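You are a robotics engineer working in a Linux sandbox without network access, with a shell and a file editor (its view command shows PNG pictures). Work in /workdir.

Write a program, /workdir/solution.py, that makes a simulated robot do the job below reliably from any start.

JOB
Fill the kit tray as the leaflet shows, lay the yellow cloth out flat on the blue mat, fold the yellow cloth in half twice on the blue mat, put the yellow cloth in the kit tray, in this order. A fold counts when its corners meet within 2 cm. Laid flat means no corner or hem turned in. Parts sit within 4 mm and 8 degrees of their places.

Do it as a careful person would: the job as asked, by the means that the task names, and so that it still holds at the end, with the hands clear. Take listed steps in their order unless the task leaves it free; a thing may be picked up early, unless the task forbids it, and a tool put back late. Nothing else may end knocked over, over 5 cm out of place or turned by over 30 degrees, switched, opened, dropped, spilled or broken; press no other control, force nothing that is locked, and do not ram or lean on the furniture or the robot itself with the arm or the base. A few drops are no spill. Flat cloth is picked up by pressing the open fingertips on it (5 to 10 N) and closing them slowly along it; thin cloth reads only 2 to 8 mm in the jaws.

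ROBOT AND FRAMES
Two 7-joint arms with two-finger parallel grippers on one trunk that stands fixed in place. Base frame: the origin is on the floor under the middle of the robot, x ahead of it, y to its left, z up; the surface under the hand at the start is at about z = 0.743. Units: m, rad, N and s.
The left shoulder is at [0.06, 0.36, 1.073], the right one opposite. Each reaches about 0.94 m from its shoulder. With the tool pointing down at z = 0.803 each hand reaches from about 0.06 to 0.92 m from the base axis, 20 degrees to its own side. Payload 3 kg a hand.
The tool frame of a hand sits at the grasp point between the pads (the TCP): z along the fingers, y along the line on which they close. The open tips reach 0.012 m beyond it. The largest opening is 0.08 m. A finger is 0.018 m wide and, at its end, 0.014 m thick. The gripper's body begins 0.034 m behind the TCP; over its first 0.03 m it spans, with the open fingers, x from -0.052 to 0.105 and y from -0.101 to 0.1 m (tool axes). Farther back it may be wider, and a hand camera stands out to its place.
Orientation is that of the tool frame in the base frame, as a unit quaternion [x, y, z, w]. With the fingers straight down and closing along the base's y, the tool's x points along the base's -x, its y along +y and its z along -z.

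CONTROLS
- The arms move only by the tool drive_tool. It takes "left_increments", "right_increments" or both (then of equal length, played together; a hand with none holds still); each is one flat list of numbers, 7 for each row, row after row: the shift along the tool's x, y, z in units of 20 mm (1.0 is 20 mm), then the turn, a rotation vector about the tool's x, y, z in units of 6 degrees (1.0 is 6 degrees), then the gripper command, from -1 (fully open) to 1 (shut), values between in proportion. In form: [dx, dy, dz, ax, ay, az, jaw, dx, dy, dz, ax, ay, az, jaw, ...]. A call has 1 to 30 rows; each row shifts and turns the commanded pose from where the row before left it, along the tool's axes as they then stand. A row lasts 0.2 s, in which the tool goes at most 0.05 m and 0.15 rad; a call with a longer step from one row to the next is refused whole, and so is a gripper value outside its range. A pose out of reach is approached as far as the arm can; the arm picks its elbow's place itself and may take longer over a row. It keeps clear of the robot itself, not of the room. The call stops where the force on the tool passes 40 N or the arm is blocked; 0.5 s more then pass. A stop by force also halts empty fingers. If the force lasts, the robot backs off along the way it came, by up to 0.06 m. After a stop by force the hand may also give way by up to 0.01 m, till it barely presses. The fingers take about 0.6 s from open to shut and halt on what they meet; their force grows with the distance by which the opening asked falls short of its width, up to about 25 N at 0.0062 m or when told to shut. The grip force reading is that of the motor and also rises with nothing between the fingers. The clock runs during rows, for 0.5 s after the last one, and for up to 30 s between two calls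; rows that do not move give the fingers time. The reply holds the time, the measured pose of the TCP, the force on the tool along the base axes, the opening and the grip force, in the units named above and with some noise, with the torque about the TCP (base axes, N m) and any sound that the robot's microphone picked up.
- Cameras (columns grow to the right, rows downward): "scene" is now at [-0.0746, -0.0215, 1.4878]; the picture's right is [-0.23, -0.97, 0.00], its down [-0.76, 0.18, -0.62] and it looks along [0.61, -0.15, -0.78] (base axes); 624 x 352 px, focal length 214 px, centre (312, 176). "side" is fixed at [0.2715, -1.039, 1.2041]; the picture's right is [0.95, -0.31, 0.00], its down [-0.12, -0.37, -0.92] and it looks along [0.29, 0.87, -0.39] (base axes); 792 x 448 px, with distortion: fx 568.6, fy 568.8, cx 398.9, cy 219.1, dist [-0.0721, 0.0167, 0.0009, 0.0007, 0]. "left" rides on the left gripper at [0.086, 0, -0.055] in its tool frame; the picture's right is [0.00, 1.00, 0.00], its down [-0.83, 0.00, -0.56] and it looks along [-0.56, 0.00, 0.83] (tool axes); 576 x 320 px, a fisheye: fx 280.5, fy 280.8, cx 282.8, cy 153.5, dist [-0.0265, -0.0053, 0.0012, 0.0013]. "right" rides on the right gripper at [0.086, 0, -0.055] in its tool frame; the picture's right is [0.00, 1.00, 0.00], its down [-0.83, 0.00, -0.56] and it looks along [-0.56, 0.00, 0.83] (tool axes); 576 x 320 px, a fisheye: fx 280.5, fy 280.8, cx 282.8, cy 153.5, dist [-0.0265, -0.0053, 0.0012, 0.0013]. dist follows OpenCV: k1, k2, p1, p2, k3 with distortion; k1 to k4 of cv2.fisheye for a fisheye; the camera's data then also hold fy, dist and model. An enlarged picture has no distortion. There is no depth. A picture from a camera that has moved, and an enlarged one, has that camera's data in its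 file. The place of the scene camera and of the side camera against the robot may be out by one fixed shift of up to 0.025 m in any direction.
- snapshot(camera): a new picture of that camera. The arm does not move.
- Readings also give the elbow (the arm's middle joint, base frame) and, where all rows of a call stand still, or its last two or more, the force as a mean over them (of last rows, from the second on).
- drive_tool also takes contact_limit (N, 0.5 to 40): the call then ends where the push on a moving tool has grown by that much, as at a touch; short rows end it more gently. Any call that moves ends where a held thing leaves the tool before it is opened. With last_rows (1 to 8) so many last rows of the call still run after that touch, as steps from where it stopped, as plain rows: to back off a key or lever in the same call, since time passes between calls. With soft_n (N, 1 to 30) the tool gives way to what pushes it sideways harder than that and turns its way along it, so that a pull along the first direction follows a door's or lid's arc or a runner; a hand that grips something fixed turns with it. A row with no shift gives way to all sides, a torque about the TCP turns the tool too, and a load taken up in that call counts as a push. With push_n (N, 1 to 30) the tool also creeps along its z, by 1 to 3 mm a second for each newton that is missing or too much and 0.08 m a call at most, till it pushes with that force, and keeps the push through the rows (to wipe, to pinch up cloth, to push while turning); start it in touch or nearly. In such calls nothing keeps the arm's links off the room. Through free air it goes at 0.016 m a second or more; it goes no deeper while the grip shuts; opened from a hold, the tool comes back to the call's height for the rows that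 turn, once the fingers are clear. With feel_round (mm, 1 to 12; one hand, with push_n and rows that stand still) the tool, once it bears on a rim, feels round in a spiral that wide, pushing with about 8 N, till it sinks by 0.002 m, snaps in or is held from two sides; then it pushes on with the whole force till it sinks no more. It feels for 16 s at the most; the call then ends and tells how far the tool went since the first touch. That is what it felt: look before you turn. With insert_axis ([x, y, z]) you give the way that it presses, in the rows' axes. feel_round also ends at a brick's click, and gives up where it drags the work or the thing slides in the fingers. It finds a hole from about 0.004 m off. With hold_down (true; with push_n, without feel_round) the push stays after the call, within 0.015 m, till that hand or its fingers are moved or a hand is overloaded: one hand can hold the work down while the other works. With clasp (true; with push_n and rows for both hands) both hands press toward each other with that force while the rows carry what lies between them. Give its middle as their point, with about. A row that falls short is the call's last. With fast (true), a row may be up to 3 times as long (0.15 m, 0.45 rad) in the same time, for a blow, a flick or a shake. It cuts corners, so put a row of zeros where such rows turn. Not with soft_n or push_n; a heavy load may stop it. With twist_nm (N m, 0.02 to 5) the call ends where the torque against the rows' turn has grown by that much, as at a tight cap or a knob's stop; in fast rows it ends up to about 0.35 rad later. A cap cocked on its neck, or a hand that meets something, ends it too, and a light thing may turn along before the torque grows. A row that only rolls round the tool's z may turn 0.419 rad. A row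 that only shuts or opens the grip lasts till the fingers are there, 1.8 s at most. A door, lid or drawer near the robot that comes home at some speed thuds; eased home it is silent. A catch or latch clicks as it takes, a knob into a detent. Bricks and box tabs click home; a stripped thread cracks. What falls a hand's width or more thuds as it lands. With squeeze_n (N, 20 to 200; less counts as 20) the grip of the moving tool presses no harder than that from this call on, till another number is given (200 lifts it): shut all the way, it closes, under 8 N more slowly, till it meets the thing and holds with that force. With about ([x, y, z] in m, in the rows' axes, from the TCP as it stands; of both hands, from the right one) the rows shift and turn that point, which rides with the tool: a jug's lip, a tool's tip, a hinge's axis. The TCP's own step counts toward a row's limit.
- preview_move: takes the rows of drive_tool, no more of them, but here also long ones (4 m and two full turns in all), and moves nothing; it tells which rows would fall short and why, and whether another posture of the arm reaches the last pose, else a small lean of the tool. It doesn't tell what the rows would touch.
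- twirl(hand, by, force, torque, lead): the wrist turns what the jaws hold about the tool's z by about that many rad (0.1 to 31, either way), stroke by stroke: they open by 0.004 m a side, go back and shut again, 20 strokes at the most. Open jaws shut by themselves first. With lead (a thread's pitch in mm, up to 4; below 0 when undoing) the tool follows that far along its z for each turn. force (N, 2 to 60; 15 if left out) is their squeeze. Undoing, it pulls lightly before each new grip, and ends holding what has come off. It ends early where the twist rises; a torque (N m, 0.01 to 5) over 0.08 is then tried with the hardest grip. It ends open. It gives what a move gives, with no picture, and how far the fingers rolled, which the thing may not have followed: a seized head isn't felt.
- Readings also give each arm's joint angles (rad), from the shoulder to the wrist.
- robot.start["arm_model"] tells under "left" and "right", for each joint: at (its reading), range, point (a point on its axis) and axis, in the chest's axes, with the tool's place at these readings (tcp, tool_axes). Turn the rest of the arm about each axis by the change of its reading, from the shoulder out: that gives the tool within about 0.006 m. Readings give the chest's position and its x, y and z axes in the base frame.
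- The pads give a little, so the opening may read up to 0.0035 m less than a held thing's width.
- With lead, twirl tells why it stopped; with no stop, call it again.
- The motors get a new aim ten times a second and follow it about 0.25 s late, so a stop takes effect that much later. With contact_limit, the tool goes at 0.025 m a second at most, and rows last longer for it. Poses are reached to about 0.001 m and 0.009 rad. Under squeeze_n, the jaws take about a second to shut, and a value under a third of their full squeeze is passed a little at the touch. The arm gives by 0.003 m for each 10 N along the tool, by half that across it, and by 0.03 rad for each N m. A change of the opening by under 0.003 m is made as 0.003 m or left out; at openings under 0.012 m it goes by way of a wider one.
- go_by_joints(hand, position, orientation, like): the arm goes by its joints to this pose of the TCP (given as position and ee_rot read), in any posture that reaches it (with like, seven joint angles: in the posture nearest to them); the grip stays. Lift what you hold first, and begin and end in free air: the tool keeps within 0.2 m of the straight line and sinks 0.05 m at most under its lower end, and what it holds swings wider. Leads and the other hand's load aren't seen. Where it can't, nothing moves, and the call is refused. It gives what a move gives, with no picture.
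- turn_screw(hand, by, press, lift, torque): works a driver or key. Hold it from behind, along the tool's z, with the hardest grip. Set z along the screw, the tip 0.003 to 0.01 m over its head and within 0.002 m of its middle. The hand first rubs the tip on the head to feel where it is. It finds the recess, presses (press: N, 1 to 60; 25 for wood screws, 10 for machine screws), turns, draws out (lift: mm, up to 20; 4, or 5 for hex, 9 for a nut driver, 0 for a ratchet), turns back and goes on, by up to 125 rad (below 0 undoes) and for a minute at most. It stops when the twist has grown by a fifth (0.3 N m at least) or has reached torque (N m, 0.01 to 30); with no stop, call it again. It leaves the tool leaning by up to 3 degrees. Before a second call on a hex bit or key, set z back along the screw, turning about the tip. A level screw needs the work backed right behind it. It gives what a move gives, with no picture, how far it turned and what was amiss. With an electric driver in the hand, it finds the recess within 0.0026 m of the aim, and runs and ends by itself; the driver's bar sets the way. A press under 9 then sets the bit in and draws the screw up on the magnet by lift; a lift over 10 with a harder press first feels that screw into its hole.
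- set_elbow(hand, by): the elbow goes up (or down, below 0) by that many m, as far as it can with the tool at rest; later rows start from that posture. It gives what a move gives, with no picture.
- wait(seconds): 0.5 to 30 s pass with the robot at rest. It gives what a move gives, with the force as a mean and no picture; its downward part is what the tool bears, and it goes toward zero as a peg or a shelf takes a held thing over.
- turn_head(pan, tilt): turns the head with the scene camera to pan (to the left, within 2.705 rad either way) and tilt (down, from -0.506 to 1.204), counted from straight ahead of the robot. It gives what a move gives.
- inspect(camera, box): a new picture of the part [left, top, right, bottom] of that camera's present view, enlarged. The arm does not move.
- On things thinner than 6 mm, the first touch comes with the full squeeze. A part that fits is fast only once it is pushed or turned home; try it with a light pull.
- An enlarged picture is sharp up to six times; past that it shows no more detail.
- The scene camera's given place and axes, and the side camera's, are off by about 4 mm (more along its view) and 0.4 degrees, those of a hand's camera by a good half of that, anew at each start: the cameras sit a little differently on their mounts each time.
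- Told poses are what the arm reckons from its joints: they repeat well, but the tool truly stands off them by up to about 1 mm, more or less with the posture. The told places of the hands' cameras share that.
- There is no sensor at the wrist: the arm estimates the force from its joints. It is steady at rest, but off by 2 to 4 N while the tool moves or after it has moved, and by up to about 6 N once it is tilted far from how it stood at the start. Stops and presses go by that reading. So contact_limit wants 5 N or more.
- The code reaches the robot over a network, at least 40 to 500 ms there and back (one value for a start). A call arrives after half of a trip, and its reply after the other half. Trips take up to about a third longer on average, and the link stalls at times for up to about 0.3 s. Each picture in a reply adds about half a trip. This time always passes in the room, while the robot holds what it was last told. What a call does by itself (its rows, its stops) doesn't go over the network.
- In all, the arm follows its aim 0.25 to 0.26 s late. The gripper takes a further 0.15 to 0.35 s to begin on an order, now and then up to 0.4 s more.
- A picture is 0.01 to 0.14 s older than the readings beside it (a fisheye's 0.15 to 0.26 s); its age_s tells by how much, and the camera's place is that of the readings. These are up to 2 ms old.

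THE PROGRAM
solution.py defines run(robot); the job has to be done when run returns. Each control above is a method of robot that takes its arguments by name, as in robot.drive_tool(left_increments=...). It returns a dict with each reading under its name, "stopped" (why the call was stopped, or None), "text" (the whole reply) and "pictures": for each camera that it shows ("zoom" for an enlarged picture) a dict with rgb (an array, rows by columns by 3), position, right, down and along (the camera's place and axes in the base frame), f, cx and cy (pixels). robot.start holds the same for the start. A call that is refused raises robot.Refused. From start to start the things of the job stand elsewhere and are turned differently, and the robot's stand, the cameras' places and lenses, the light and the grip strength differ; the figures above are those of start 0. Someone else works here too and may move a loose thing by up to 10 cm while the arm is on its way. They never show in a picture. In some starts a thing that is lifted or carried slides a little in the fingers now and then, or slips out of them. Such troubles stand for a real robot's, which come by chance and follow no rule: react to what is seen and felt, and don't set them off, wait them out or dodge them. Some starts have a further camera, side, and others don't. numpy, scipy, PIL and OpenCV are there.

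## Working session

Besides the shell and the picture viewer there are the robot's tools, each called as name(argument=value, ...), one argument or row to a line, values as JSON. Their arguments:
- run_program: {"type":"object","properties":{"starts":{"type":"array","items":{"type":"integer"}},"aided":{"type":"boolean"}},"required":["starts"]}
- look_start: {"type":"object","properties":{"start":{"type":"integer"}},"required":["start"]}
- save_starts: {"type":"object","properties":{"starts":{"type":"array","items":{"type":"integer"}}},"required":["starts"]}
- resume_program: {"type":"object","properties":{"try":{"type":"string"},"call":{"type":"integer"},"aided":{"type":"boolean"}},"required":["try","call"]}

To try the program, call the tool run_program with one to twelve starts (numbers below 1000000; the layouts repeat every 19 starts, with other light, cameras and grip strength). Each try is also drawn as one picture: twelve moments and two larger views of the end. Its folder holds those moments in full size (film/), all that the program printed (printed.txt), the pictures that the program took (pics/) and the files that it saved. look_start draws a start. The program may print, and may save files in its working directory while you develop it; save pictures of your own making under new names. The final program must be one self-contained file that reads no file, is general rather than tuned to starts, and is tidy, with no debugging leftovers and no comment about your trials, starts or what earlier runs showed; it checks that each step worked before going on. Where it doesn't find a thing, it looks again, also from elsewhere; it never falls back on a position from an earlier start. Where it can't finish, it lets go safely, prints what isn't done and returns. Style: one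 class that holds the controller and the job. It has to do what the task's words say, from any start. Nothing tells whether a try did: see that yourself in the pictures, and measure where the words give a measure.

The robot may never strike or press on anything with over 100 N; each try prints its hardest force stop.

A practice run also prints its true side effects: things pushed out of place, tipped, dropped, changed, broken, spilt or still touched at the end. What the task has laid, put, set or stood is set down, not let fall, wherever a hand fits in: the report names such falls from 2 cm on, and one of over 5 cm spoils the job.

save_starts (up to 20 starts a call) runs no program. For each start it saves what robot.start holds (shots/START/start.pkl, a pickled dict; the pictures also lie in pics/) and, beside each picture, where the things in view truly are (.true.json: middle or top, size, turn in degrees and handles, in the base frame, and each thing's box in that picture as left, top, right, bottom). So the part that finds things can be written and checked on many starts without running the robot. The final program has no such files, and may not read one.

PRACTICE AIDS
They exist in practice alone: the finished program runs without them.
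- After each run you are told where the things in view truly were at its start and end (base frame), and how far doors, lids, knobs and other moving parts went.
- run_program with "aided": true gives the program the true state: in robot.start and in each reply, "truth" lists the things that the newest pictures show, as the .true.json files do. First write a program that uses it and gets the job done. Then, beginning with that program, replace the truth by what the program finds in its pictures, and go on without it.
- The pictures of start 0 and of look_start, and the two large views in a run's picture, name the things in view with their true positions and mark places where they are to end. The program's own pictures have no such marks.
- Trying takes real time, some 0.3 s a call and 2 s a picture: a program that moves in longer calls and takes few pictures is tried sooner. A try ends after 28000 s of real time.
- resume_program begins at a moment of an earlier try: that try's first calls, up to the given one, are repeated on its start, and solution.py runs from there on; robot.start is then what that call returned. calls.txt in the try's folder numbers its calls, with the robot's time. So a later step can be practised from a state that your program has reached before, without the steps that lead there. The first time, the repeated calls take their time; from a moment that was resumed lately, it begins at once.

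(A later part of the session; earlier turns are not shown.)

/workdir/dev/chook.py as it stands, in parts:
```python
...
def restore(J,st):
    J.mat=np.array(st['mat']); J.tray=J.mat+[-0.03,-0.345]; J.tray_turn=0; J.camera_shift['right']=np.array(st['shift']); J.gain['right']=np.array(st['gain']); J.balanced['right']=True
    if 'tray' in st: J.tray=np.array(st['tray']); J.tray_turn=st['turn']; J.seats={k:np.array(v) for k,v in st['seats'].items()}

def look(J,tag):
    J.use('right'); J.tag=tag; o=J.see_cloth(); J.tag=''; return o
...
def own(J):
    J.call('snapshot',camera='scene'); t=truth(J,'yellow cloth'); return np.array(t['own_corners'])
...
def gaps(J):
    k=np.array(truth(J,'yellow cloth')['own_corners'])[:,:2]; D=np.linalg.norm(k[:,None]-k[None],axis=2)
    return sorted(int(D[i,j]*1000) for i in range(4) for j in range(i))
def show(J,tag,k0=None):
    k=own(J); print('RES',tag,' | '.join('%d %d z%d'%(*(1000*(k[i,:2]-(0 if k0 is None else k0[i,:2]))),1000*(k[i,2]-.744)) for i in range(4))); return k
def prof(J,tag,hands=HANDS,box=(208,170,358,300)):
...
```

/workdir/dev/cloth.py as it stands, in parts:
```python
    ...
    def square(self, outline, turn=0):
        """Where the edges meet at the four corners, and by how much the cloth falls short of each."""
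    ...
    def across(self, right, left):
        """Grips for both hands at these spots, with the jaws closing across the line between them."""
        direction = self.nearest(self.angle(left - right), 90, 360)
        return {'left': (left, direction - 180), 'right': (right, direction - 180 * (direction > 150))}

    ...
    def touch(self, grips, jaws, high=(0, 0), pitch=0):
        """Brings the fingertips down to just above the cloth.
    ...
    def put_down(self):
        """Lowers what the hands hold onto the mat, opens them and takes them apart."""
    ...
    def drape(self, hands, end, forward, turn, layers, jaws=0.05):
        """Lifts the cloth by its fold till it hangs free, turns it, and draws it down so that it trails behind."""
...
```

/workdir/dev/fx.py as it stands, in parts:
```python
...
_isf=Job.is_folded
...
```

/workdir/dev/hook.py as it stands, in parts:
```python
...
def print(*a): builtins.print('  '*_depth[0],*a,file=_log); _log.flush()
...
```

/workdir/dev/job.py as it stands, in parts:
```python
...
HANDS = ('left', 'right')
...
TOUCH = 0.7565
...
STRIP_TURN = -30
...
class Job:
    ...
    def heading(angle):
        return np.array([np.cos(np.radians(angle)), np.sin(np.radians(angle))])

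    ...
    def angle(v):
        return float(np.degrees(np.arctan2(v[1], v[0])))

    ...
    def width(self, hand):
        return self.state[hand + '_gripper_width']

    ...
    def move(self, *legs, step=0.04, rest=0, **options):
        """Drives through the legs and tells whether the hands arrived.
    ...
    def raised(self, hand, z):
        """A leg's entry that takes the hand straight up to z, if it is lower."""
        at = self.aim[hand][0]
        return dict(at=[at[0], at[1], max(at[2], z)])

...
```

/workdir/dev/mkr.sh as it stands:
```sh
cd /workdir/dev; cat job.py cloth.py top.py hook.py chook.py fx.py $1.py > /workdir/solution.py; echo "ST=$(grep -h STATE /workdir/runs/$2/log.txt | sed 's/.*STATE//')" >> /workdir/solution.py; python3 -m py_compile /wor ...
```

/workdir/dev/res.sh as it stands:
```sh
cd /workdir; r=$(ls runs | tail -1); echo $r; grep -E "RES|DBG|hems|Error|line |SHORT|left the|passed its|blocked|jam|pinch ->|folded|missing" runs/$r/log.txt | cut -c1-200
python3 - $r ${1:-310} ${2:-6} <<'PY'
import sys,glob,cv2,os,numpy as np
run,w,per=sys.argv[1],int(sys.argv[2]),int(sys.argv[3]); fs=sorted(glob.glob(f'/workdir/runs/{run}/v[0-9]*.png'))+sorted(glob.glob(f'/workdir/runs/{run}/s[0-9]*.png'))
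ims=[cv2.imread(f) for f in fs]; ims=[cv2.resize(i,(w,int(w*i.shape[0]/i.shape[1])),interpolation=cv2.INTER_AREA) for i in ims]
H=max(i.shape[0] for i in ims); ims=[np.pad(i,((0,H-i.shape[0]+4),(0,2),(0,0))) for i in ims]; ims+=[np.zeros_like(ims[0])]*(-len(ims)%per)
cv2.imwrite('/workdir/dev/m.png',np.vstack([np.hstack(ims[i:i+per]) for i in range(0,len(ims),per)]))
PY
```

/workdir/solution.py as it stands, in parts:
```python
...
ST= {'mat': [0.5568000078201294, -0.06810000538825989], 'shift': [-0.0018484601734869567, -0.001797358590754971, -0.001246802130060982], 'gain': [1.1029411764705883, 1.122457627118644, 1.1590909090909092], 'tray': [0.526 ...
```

View /workdir/dev/m.png

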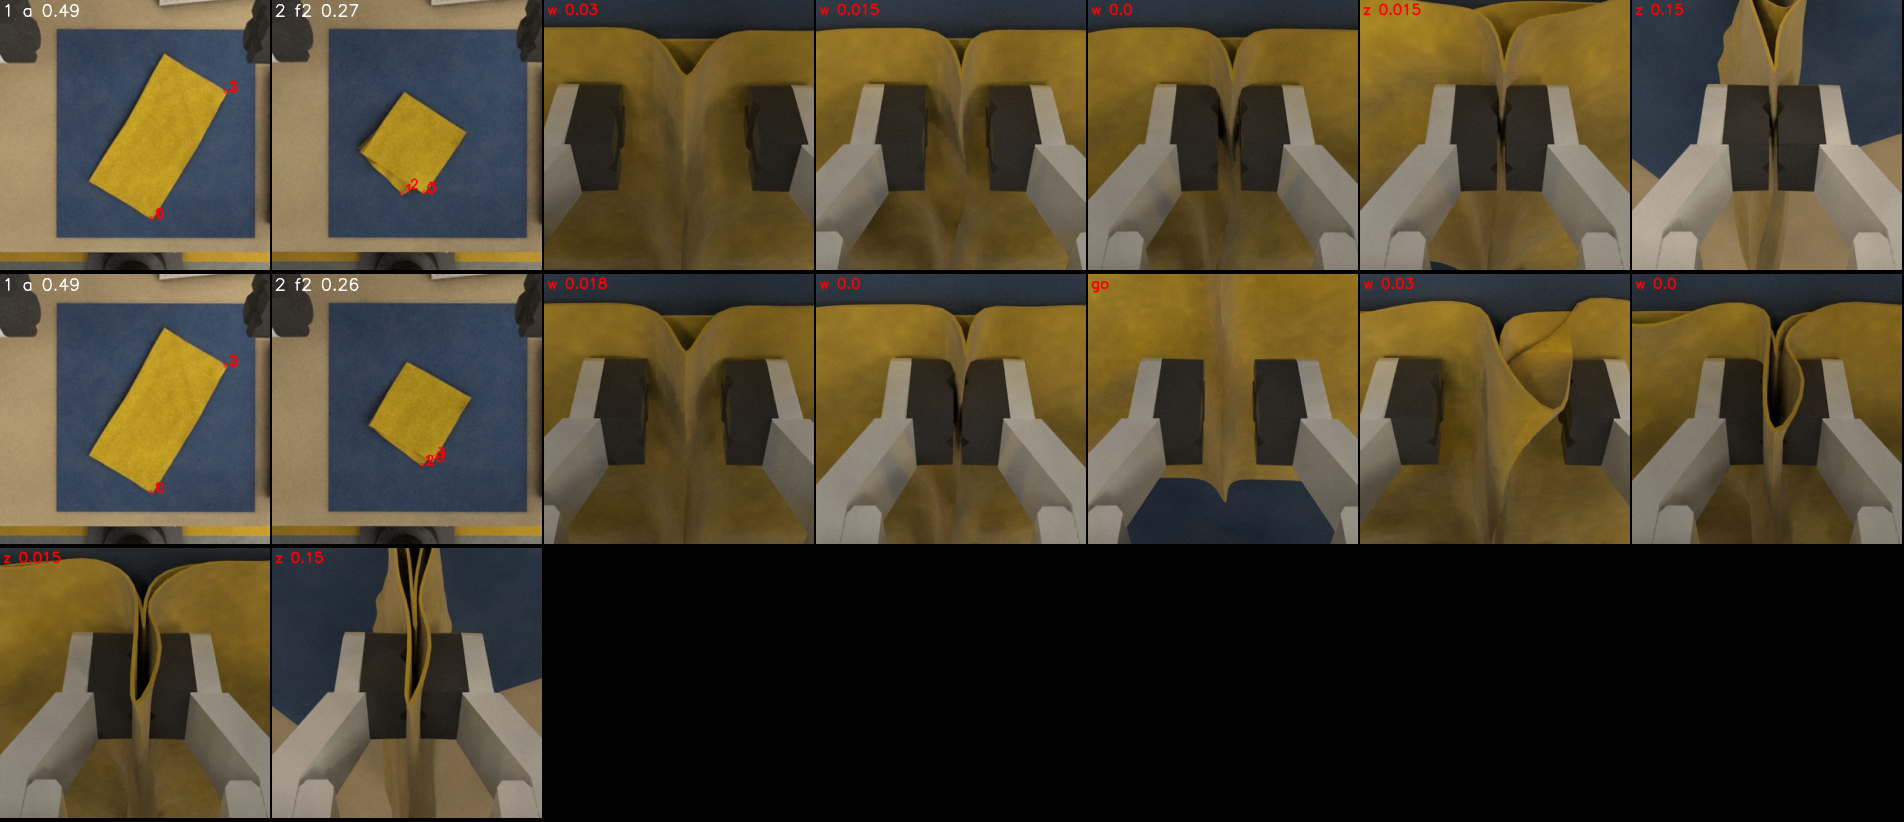

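```bash
cd /workdir && cat > dev/d4.py <<'EOF'
def f2geo(J,o,inset=0.016):
    nr,fr,fl,nl=J.square(o,STRIP_TURN)[0]; right,left=(nr+fr)/2,(nl+fl)/2
    along=J.heading(J.angle(fr+fl-nr-nl)+90)
    return (right+left)/2+(np.linalg.norm(left-right)/2-inset)*along,along
def rel(J,tag,p,along):
    k=own(J); f=J.heading(J.angle(along)-90); d=k[:,:2]-p
    print('RES',tag,'w',J.width('left'),J.width('right'),'long',np.round(d@f*1000),'across',np.round(d@along*1000),'z',np.round(k[:,2]*1000-744)); return k
def rp(J,tag): prof(J,tag,['right'],(198,150,368,320))
def dev(J):
    restore(J,ST); o=look(J,'a'); spot,along=f2geo(J,o,INSET); f=J.heading(J.angle(along)-90)
    g=J.across(spot-APART*along,spot); rel(J,'before',spot,along)
    J.touch(g,0.08); J.move({'right':dict(J.raised('right',TOUCH+0.012))})
    J.move({'left':{},'rows':5},{'left':dict(jaws=0.0),'rows':8},rest=5,push_n=FORCE); rel(J,'left',spot,along); rp(J,'left')
    for z in LIFT:
        J.move({'left':J.raised('left',TOUCH+z)},step=0.015); rel(J,f'left up {z}',spot,along); rp(J,f'L {z}')
    J.move({'right':dict(jaws=STEPS[0])},{'right':dict(at=[*g['right'][0],TOUCH+0.0025])},step=0.004)
    J.move({'right':{},'rows':5},push_n=FORCE)
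    for w in STEPS[1:]:
        J.move({'right':dict(jaws=w),'rows':3},rest=3,push_n=FORCE); rel(J,f'w {w}',spot,along); rp(J,f'w {w}')
    for z in (0.05,0.15):
        J.move({h:J.raised(h,TOUCH+z) for h in g},step=0.015); rel(J,f'up {z}',spot,along); rp(J,f'z {z}')
    end = np.array([np.clip(J.mat[0] + 0.03, 0.53, 0.62), max(J.mat[1], -0.14)])
    J.drape(HANDS, end, J.heading(STRIP_TURN), STRIP_TURN + 90 - J.angle(along), 4)
    J.put_down(); o=look(J,'f2'); print('RES',gaps(J),J.ncall); show(J,'end'); _isf(J,o,2)
INSET,APART,FORCE=0.016,0.112,12
LIFT=(0.015,0.03)
STEPS=(0.08,0.05,0.02,0.0)
EOF
sh dev/mkr.sh d4 048_start32
```

```text
(no output)
```

resume_program(
  try="077_start32",
  call=239,
  aided=true,
)

```text
start 32: the program ran to its end; ended at 562 s after 47 calls; force stops 0; side effects: none; picture: runs/083_start32/film.png
truly, at the start (base frame, m): green service fuse middle [0.515, 0.286, 0.765], turned -145.0 degrees; red service fuse middle [0.492, 0.34, 0.765], turned 35.0 degrees; blue service fuse middle [0.385, 0.276, 0.765], turned 121.0 degrees; yellow service fuse middle [0.453, 0.168, 0.765], turned 53.0 degrees; purple tape roll middle [0.441, 0.429, 0.749], turned -129.0 degrees; yellow cloth middle [0.649, 0.293, 0.757], its own corners [[0.666, 0.39, 0.741], [0.646, 0.3, 0.741], [0.603, 0.157, 0.741], [0.578, 0.321, 0.742]], 26% lying open; blue mat top [0.56, -0.07, 0.743], turned -90.0 degrees; kit tray top [0.49, -0.415, 0.744], turned -90.0 degrees; service kit leaflet middle [0.933, -0.275, 0.873], turned -84.0 degrees; kit tray middle [0.53, -0.415, 0.76], turned -90.0 degrees
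truly, at the end (base frame, m): green service fuse middle [0.639, -0.328, 0.769], turned -118.0 degrees; red service fuse middle [0.639, -0.361, 0.769], turned 64.0 degrees; blue service fuse middle [0.64, -0.396, 0.769], turned 129.0 degrees; yellow service fuse middle [0.639, -0.429, 0.769], turned 70.0 degrees; purple tape roll middle [0.639, -0.486, 0.771], turned -102.0 degrees; yellow cloth middle [0.566, -0.068, 0.75], its own corners [[0.479, -0.115, 0.745], [0.47, -0.1, 0.745], [0.479, -0.111, 0.745], [0.538, -0.088, 0.754]], 26% lying open; blue mat top [0.56, -0.07, 0.743], turned -90.0 degrees; kit tray top [0.49, -0.415, 0.744], turned -90.0 degrees
```

```bash
cd /workdir && sh dev/res.sh 370 5
```

```text
083_start32
 RES before w 0.0497 0.0797 long [-147. -149.  148.  146.] across [-134. -131. -131. -134.] z [0. 0. 0. 2.]
 RES left w 0.0029 0.0797 long [-135. -136.  139.  138.] across [-109. -106. -109. -111.] z [0. 0. 0. 2.]
 RES left up 0.015 w 0.0029 0.0797 long [-134. -136.  139.  138.] across [-110. -108. -109. -111.] z [0. 0. 0. 2.]
 RES left up 0.03 w 0.0029 0.0797 long [-128. -129.  134.  134.] across [-108. -105. -106. -109.] z [0. 0. 0. 2.]
 RES w 0.05 w 0.0029 0.0487 long [-111. -112.  119.  116.] across [-115. -112. -112. -115.] z [0. 0. 0. 3.]
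 RES w 0.02 w 0.0029 0.0206 long [-94. -97. 104. 100.] across [-122. -120. -121. -123.] z [0. 0. 0. 3.]
 RES w 0.0 w 0.0029 0.0031 long [-85. -94.  95.  80.] across [-127. -122. -126. -127.] z [0. 1. 0. 3.]
 RES up 0.05 w 0.0029 0.0031 long [-66. -80.  82.  62.] across [-141. -132. -135. -130.] z [0. 0. 0. 3.]
 RES up 0.15 w 0.0029 0.0031 long [ -9. -15.  10.  37.] across [-143. -144. -145. -120.] z [71. 57. 55. 88.]
 DBG up [0.0029, 0.0031] -52 -72 z86 | -61 -61 z70 | -36 -80 z68 | 2 -66 z96
 DBG down [0.0029, 0.0031] -110 -42 z1 | -119 -26 z0 | -107 -40 z1 | -54 -14 z2
 RES [4, 14, 17, 63, 64, 69] 46
 RES end 479 -115 z1 | 470 -100 z1 | 479 -111 z1 | 538 -88 z10
 folded 2 0.1528 0.154 0.94 [13.  3.  0.  8.] [156. 137. 148. 161.]
```

View /workdir/dev/m.png

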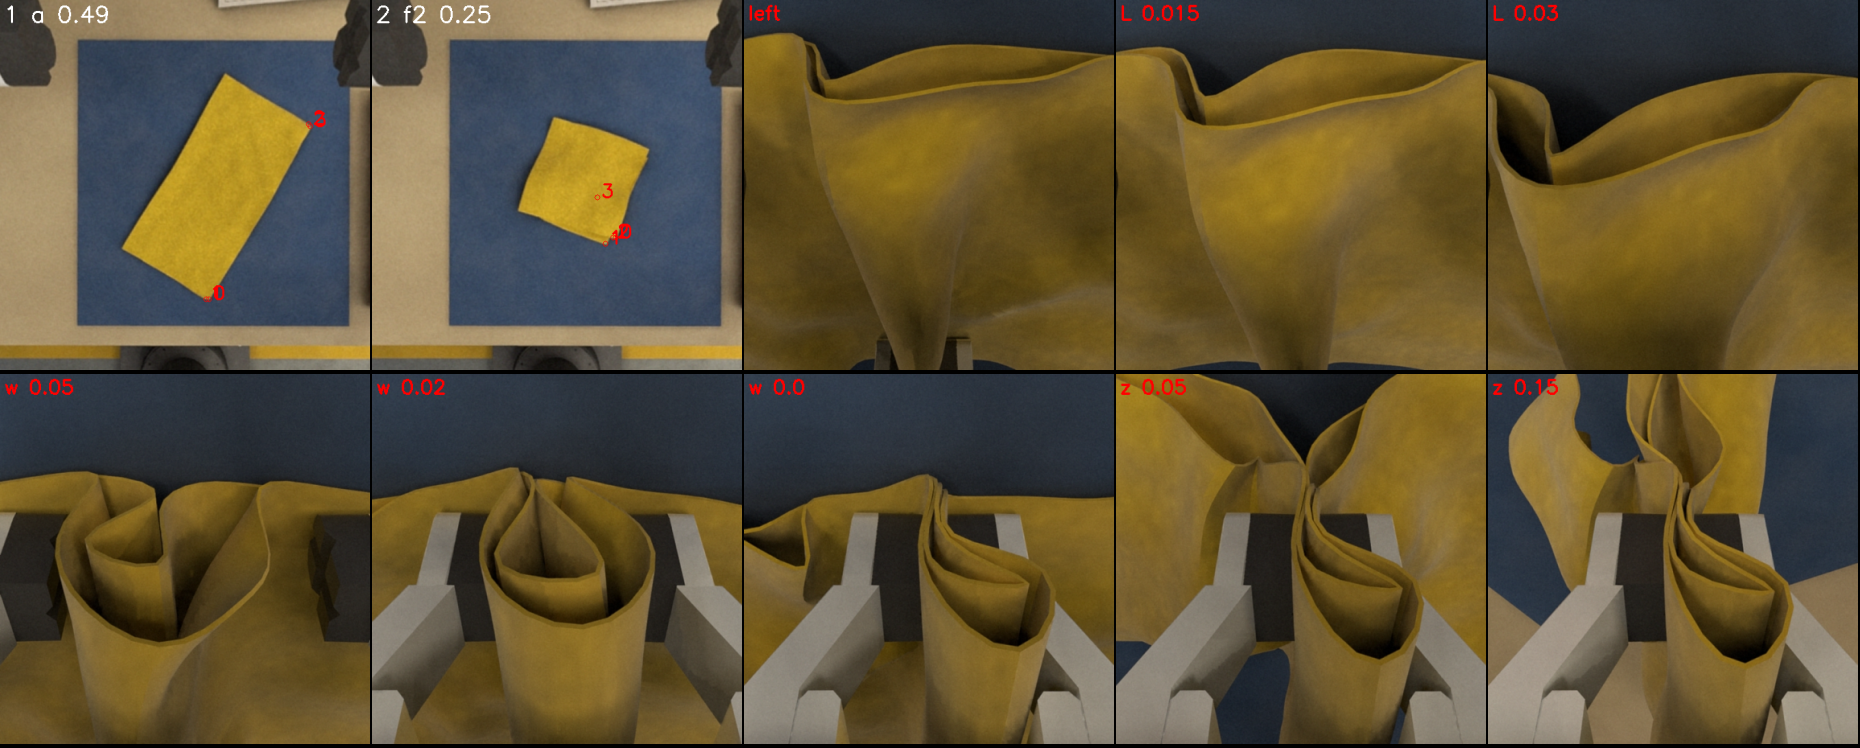

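```bash
cd /workdir && cat > dev/d4.py <<'EOF'
def f2geo(J,o,inset=0.016):
    nr,fr,fl,nl=J.square(o,STRIP_TURN)[0]; right,left=(nr+fr)/2,(nl+fl)/2
    along=J.heading(J.angle(fr+fl-nr-nl)+90)
    return (right+left)/2+(np.linalg.norm(left-right)/2-inset)*along,along
def rel(J,tag,p,along):
    k=own(J); f=J.heading(J.angle(along)-90); d=k[:,:2]-p
    print('RES',tag,'w',J.width('left'),J.width('right'),'long',np.round(d@f*1000),'across',np.round(d@along*1000),'z',np.round(k[:,2]*1000-744)); return k
def rp(J,tag): prof(J,tag,['right'],(198,150,368,320))
def dev(J):
    restore(J,ST); o=look(J,'a'); spot,along=f2geo(J,o,INSET); f=J.heading(J.angle(along)-90)
    g=J.across(spot-APART*along,spot); R=lambda tag:(rel(J,tag,spot,along),rp(J,tag)); H={h:{} for h in g}
    J.touch(g,0.08)
    if V==1:
        J.move({**H,'rows':5},{**{h:dict(jaws=0.024) for h in g},'rows':6},rest=3,push_n=FORCE); R('24')
        J.move({h:J.raised(h,TOUCH+0.004) for h in g},{**{h:dict(jaws=0.0) for h in g},'rows':2},rest=3); R('0')
    else:
        J.move({'right':dict(J.raised('right',TOUCH+0.012))})
        J.move({'left':{},'rows':5},{'left':dict(jaws=0.0),'rows':8},rest=5,push_n=FORCE)
        J.move({'left':J.raised('left',TOUCH+(0.035 if V==2 else 0.008))},step=0.015)
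        if V==2:
            J.move({'right':dict(at=[*g['right'][0],TOUCH+0.003])},step=0.004); J.move({'right':dict(jaws=0.024),'rows':6},rest=2); R('24')
        else:
            J.move({'right':dict(jaws=0.06)},{'right':dict(at=[*g['right'][0],TOUCH+0.0025])},step=0.004)
            J.move({'right':{},'rows':5},{'right':dict(jaws=0.024),'rows':4},rest=3,push_n=9); R('24')
        J.move({'right':J.raised('right',TOUCH+0.004)},{'right':dict(jaws=0.0),'rows':2},rest=3); R('0')
    for z in (0.05,0.15):
        J.move({h:J.raised(h,TOUCH+z) for h in g},step=0.015)
    R('up')
    end = np.array([np.clip(J.mat[0] + 0.03, 0.53, 0.62), max(J.mat[1], -0.14)])
    J.drape(HANDS, end, J.heading(STRIP_TURN), STRIP_TURN + 90 - J.angle(along), 4)
    J.put_down(); o=look(J,'f2'); print('RES',gaps(J),J.ncall); show(J,'end'); _isf(J,o,2)
INSET,APART,FORCE=0.016,0.112,12
V=1
EOF
sh dev/mkr.sh d4 048_start32
```

```text
(no output)
```

resume_program(
  try="077_start32",
  call=239,
  aided=true,
)

```text
start 32: the program ran to its end; ended at 549 s after 29 calls; force stops 0; side effects: none; picture: runs/084_start32/film.png
truly, at the start (base frame, m): green service fuse middle [0.515, 0.286, 0.765], turned -145.0 degrees; red service fuse middle [0.492, 0.34, 0.765], turned 35.0 degrees; blue service fuse middle [0.385, 0.276, 0.765], turned 121.0 degrees; yellow service fuse middle [0.453, 0.168, 0.765], turned 53.0 degrees; purple tape roll middle [0.441, 0.429, 0.749], turned -129.0 degrees; yellow cloth middle [0.649, 0.293, 0.757], its own corners [[0.666, 0.39, 0.741], [0.646, 0.3, 0.741], [0.603, 0.157, 0.741], [0.578, 0.321, 0.742]], 26% lying open; blue mat top [0.56, -0.07, 0.743], turned -90.0 degrees; kit tray top [0.49, -0.415, 0.744], turned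 -90.0 degrees; service kit leaflet middle [0.933, -0.275, 0.873], turned -84.0 degrees; kit tray middle [0.53, -0.415, 0.76], turned -90.0 degrees
truly, at the end (base frame, m): green service fuse middle [0.639, -0.328, 0.769], turned -118.0 degrees; red service fuse middle [0.639, -0.361, 0.769], turned 64.0 degrees; blue service fuse middle [0.64, -0.396, 0.769], turned 129.0 degrees; yellow service fuse middle [0.639, -0.429, 0.769], turned 70.0 degrees; purple tape roll middle [0.639, -0.486, 0.771], turned -102.0 degrees; yellow cloth middle [0.544, -0.053, 0.746], its own corners [[0.449, -0.081, 0.748], [0.441, -0.057, 0.748], [0.451, -0.081, 0.747], [0.456, -0.087, 0.744]], 28% lying open; blue mat top [0.56, -0.07, 0.743], turned -90.0 degrees; kit tray top [0.49, -0.415, 0.744], turned -90.0 degrees
```

```bash
cd /workdir && sh dev/res.sh 330 5; cp dev/m.png dev/m1.png; sed -i 's/^V=.*/V=2/' dev/d4.py; sh dev/mkr.sh d4 048_start32
```

```text
084_start32
 RES 24 w 0.0223 0.0223 long [-119. -121.  119.  118.] across [-132. -130. -131. -133.] z [0. 0. 0. 1.]
 RES 0 w 0.0041 0.0034 long [-114. -123.  117.  116.] across [-129. -122. -132. -134.] z [0. 0. 0. 2.]
 RES up w 0.0038 0.0034 long [-3. -6. -2.  7.] across [-137. -121. -135. -134.] z [36. 16. 35. 36.]
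 DBG up [0.0038, 0.0034] -44 -70 z51 | -39 -53 z31 | -42 -67 z50 | -34 -71 z51
 DBG down [0.0038, 0.0038] -139 -12 z3 | -146 10 z4 | -135 -13 z3 | -130 -19 z0
 RES [2, 7, 9, 25, 26, 33] 28
 RES end 449 -81 z4 | 441 -57 z4 | 451 -81 z3 | 456 -87 z0
 folded 2 0.153 0.1664 0.92 [15.  2.  3.  4.] [166. 148. 149. 155.]
```

resume_program(
  try="077_start32",
  call=239,
  aided=true,
)

```text
start 32: the program ran to its end; ended at 561 s after 33 calls; force stops 0; side effects: none; picture: runs/085_start32/film.png
truly, at the start (base frame, m): green service fuse middle [0.515, 0.286, 0.765], turned -145.0 degrees; red service fuse middle [0.492, 0.34, 0.765], turned 35.0 degrees; blue service fuse middle [0.385, 0.276, 0.765], turned 121.0 degrees; yellow service fuse middle [0.453, 0.168, 0.765], turned 53.0 degrees; purple tape roll middle [0.441, 0.429, 0.749], turned -129.0 degrees; yellow cloth middle [0.649, 0.293, 0.757], its own corners [[0.666, 0.39, 0.741], [0.646, 0.3, 0.741], [0.603, 0.157, 0.741], [0.578, 0.321, 0.742]], 26% lying open; blue mat top [0.56, -0.07, 0.743], turned -90.0 degrees; kit tray top [0.49, -0.415, 0.744], turned -90.0 degrees; service kit leaflet middle [0.933, -0.275, 0.873], turned -84.0 degrees; kit tray middle [0.53, -0.415, 0.76], turned -90.0 degrees
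truly, at the end (base frame, m): green service fuse middle [0.639, -0.328, 0.769], turned -118.0 degrees; red service fuse middle [0.639, -0.361, 0.769], turned 64.0 degrees; blue service fuse middle [0.64, -0.396, 0.769], turned 129.0 degrees; yellow service fuse middle [0.639, -0.429, 0.769], turned 70.0 degrees; purple tape roll middle [0.639, -0.486, 0.771], turned -102.0 degrees; yellow cloth middle [0.55, -0.054, 0.747], its own corners [[0.452, -0.07, 0.744], [0.445, -0.05, 0.745], [0.459, -0.091, 0.748], [0.47, -0.105, 0.744]], 29% lying open; blue mat top [0.56, -0.07, 0.743], turned -90.0 degrees; kit tray top [0.49, -0.415, 0.744], turned -90.0 degrees
```

```bash
cd /workdir && sh dev/res.sh 330 5; cp dev/m.png dev/m2.png; sed -i 's/^V=.*/V=3/' dev/d4.py; sh dev/mkr.sh d4 048_start32
```

```text
085_start32
 RES 24 w 0.0026 0.0245 long [-120. -129.  117.  115.] across [-111. -104. -119. -120.] z [0. 0. 0. 2.]
 RES 0 w 0.0026 0.0041 long [-117. -129.  104.  102.] across [-114. -104. -129. -130.] z [0. 0. 0. 2.]
 RES up w 0.0026 0.0038 long [ -8.  -7. -19. -11.] across [-126. -112. -137. -139.] z [33. 15. 49. 54.]
 DBG up [0.0026, 0.0038] -46 -54 z48 | -39 -42 z30 | -59 -61 z64 | -53 -66 z69
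 DBG down [0.0029, 0.0041] -136 -1 z0 | -142 18 z1 | -127 -23 z3 | -115 -37 z0
 RES [17, 21, 22, 39, 43, 60] 32
 RES end 452 -70 z0 | 445 -50 z1 | 459 -91 z4 | 470 -105 z0
 folded 2 0.1672 0.1721 0.845 [19. -2.  1.  7.] [170. 134. 151. 165.]
```

resume_program(
  try="077_start32",
  call=239,
  aided=true,
)

```text
start 32: the program ran to its end; ended at 564 s after 33 calls; force stops 0; side effects: none; picture: runs/086_start32/film.png
truly, at the start (base frame, m): green service fuse middle [0.515, 0.286, 0.765], turned -145.0 degrees; red service fuse middle [0.492, 0.34, 0.765], turned 35.0 degrees; blue service fuse middle [0.385, 0.276, 0.765], turned 121.0 degrees; yellow service fuse middle [0.453, 0.168, 0.765], turned 53.0 degrees; purple tape roll middle [0.441, 0.429, 0.749], turned -129.0 degrees; yellow cloth middle [0.649, 0.293, 0.757], its own corners [[0.666, 0.39, 0.741], [0.646, 0.3, 0.741], [0.603, 0.157, 0.741], [0.578, 0.321, 0.742]], 26% lying open; blue mat top [0.56, -0.07, 0.743], turned -90.0 degrees; kit tray top [0.49, -0.415, 0.744], turned -90.0 degrees; service kit leaflet middle [0.933, -0.275, 0.873], turned -84.0 degrees; kit tray middle [0.53, -0.415, 0.76], turned -90.0 degrees
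truly, at the end (base frame, m): green service fuse middle [0.639, -0.328, 0.769], turned -118.0 degrees; red service fuse middle [0.639, -0.361, 0.769], turned 64.0 degrees; blue service fuse middle [0.64, -0.396, 0.769], turned 129.0 degrees; yellow service fuse middle [0.639, -0.429, 0.769], turned 70.0 degrees; purple tape roll middle [0.639, -0.486, 0.771], turned -102.0 degrees; yellow cloth middle [0.548, -0.055, 0.746], its own corners [[0.459, -0.092, 0.745], [0.45, -0.073, 0.748], [0.451, -0.075, 0.748], [0.456, -0.081, 0.744]], 27% lying open; blue mat top [0.56, -0.07, 0.743], turned -90.0 degrees; kit tray top [0.49, -0.415, 0.744], turned -90.0 degrees
```

```bash
cd /workdir && sh dev/res.sh 330 5; python3 -c "
import cv2,numpy as np
cv2.imwrite('dev/m.png',np.vstack([cv2.imread('dev/m1.png'),cv2.imread('dev/m2.png'),cv2.imread('dev/m.png')]))"
```

```text
086_start32
 RES 24 w 0.0026 0.024 long [-112. -116.  125.  123.] across [-127. -124. -124. -124.] z [0. 0. 0. 2.]
 RES 0 w 0.0026 0.0038 long [-102. -109.  117.  115.] across [-135. -129. -132. -132.] z [0. 0. 0. 2.]
 RES up w 0.0026 0.0038 long [-12. -11. -10.  -1.] across [-141. -129. -132. -132.] z [53. 33. 34. 36.]
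 DBG up [0.0026, 0.0038] -51 -68 z67 | -49 -55 z48 | -51 -58 z49 | -43 -62 z52
 DBG down [0.0029, 0.0036] -128 -21 z0 | -137 -1 z4 | -136 -4 z3 | -130 -11 z0
 RES [2, 7, 10, 11, 18, 21] 32
 RES end 459 -92 z1 | 450 -73 z4 | 451 -75 z4 | 456 -81 z0
 folded 2 0.1537 0.1546 0.945 [12.  0.  5.  7.] [156. 141. 150. 157.]
```

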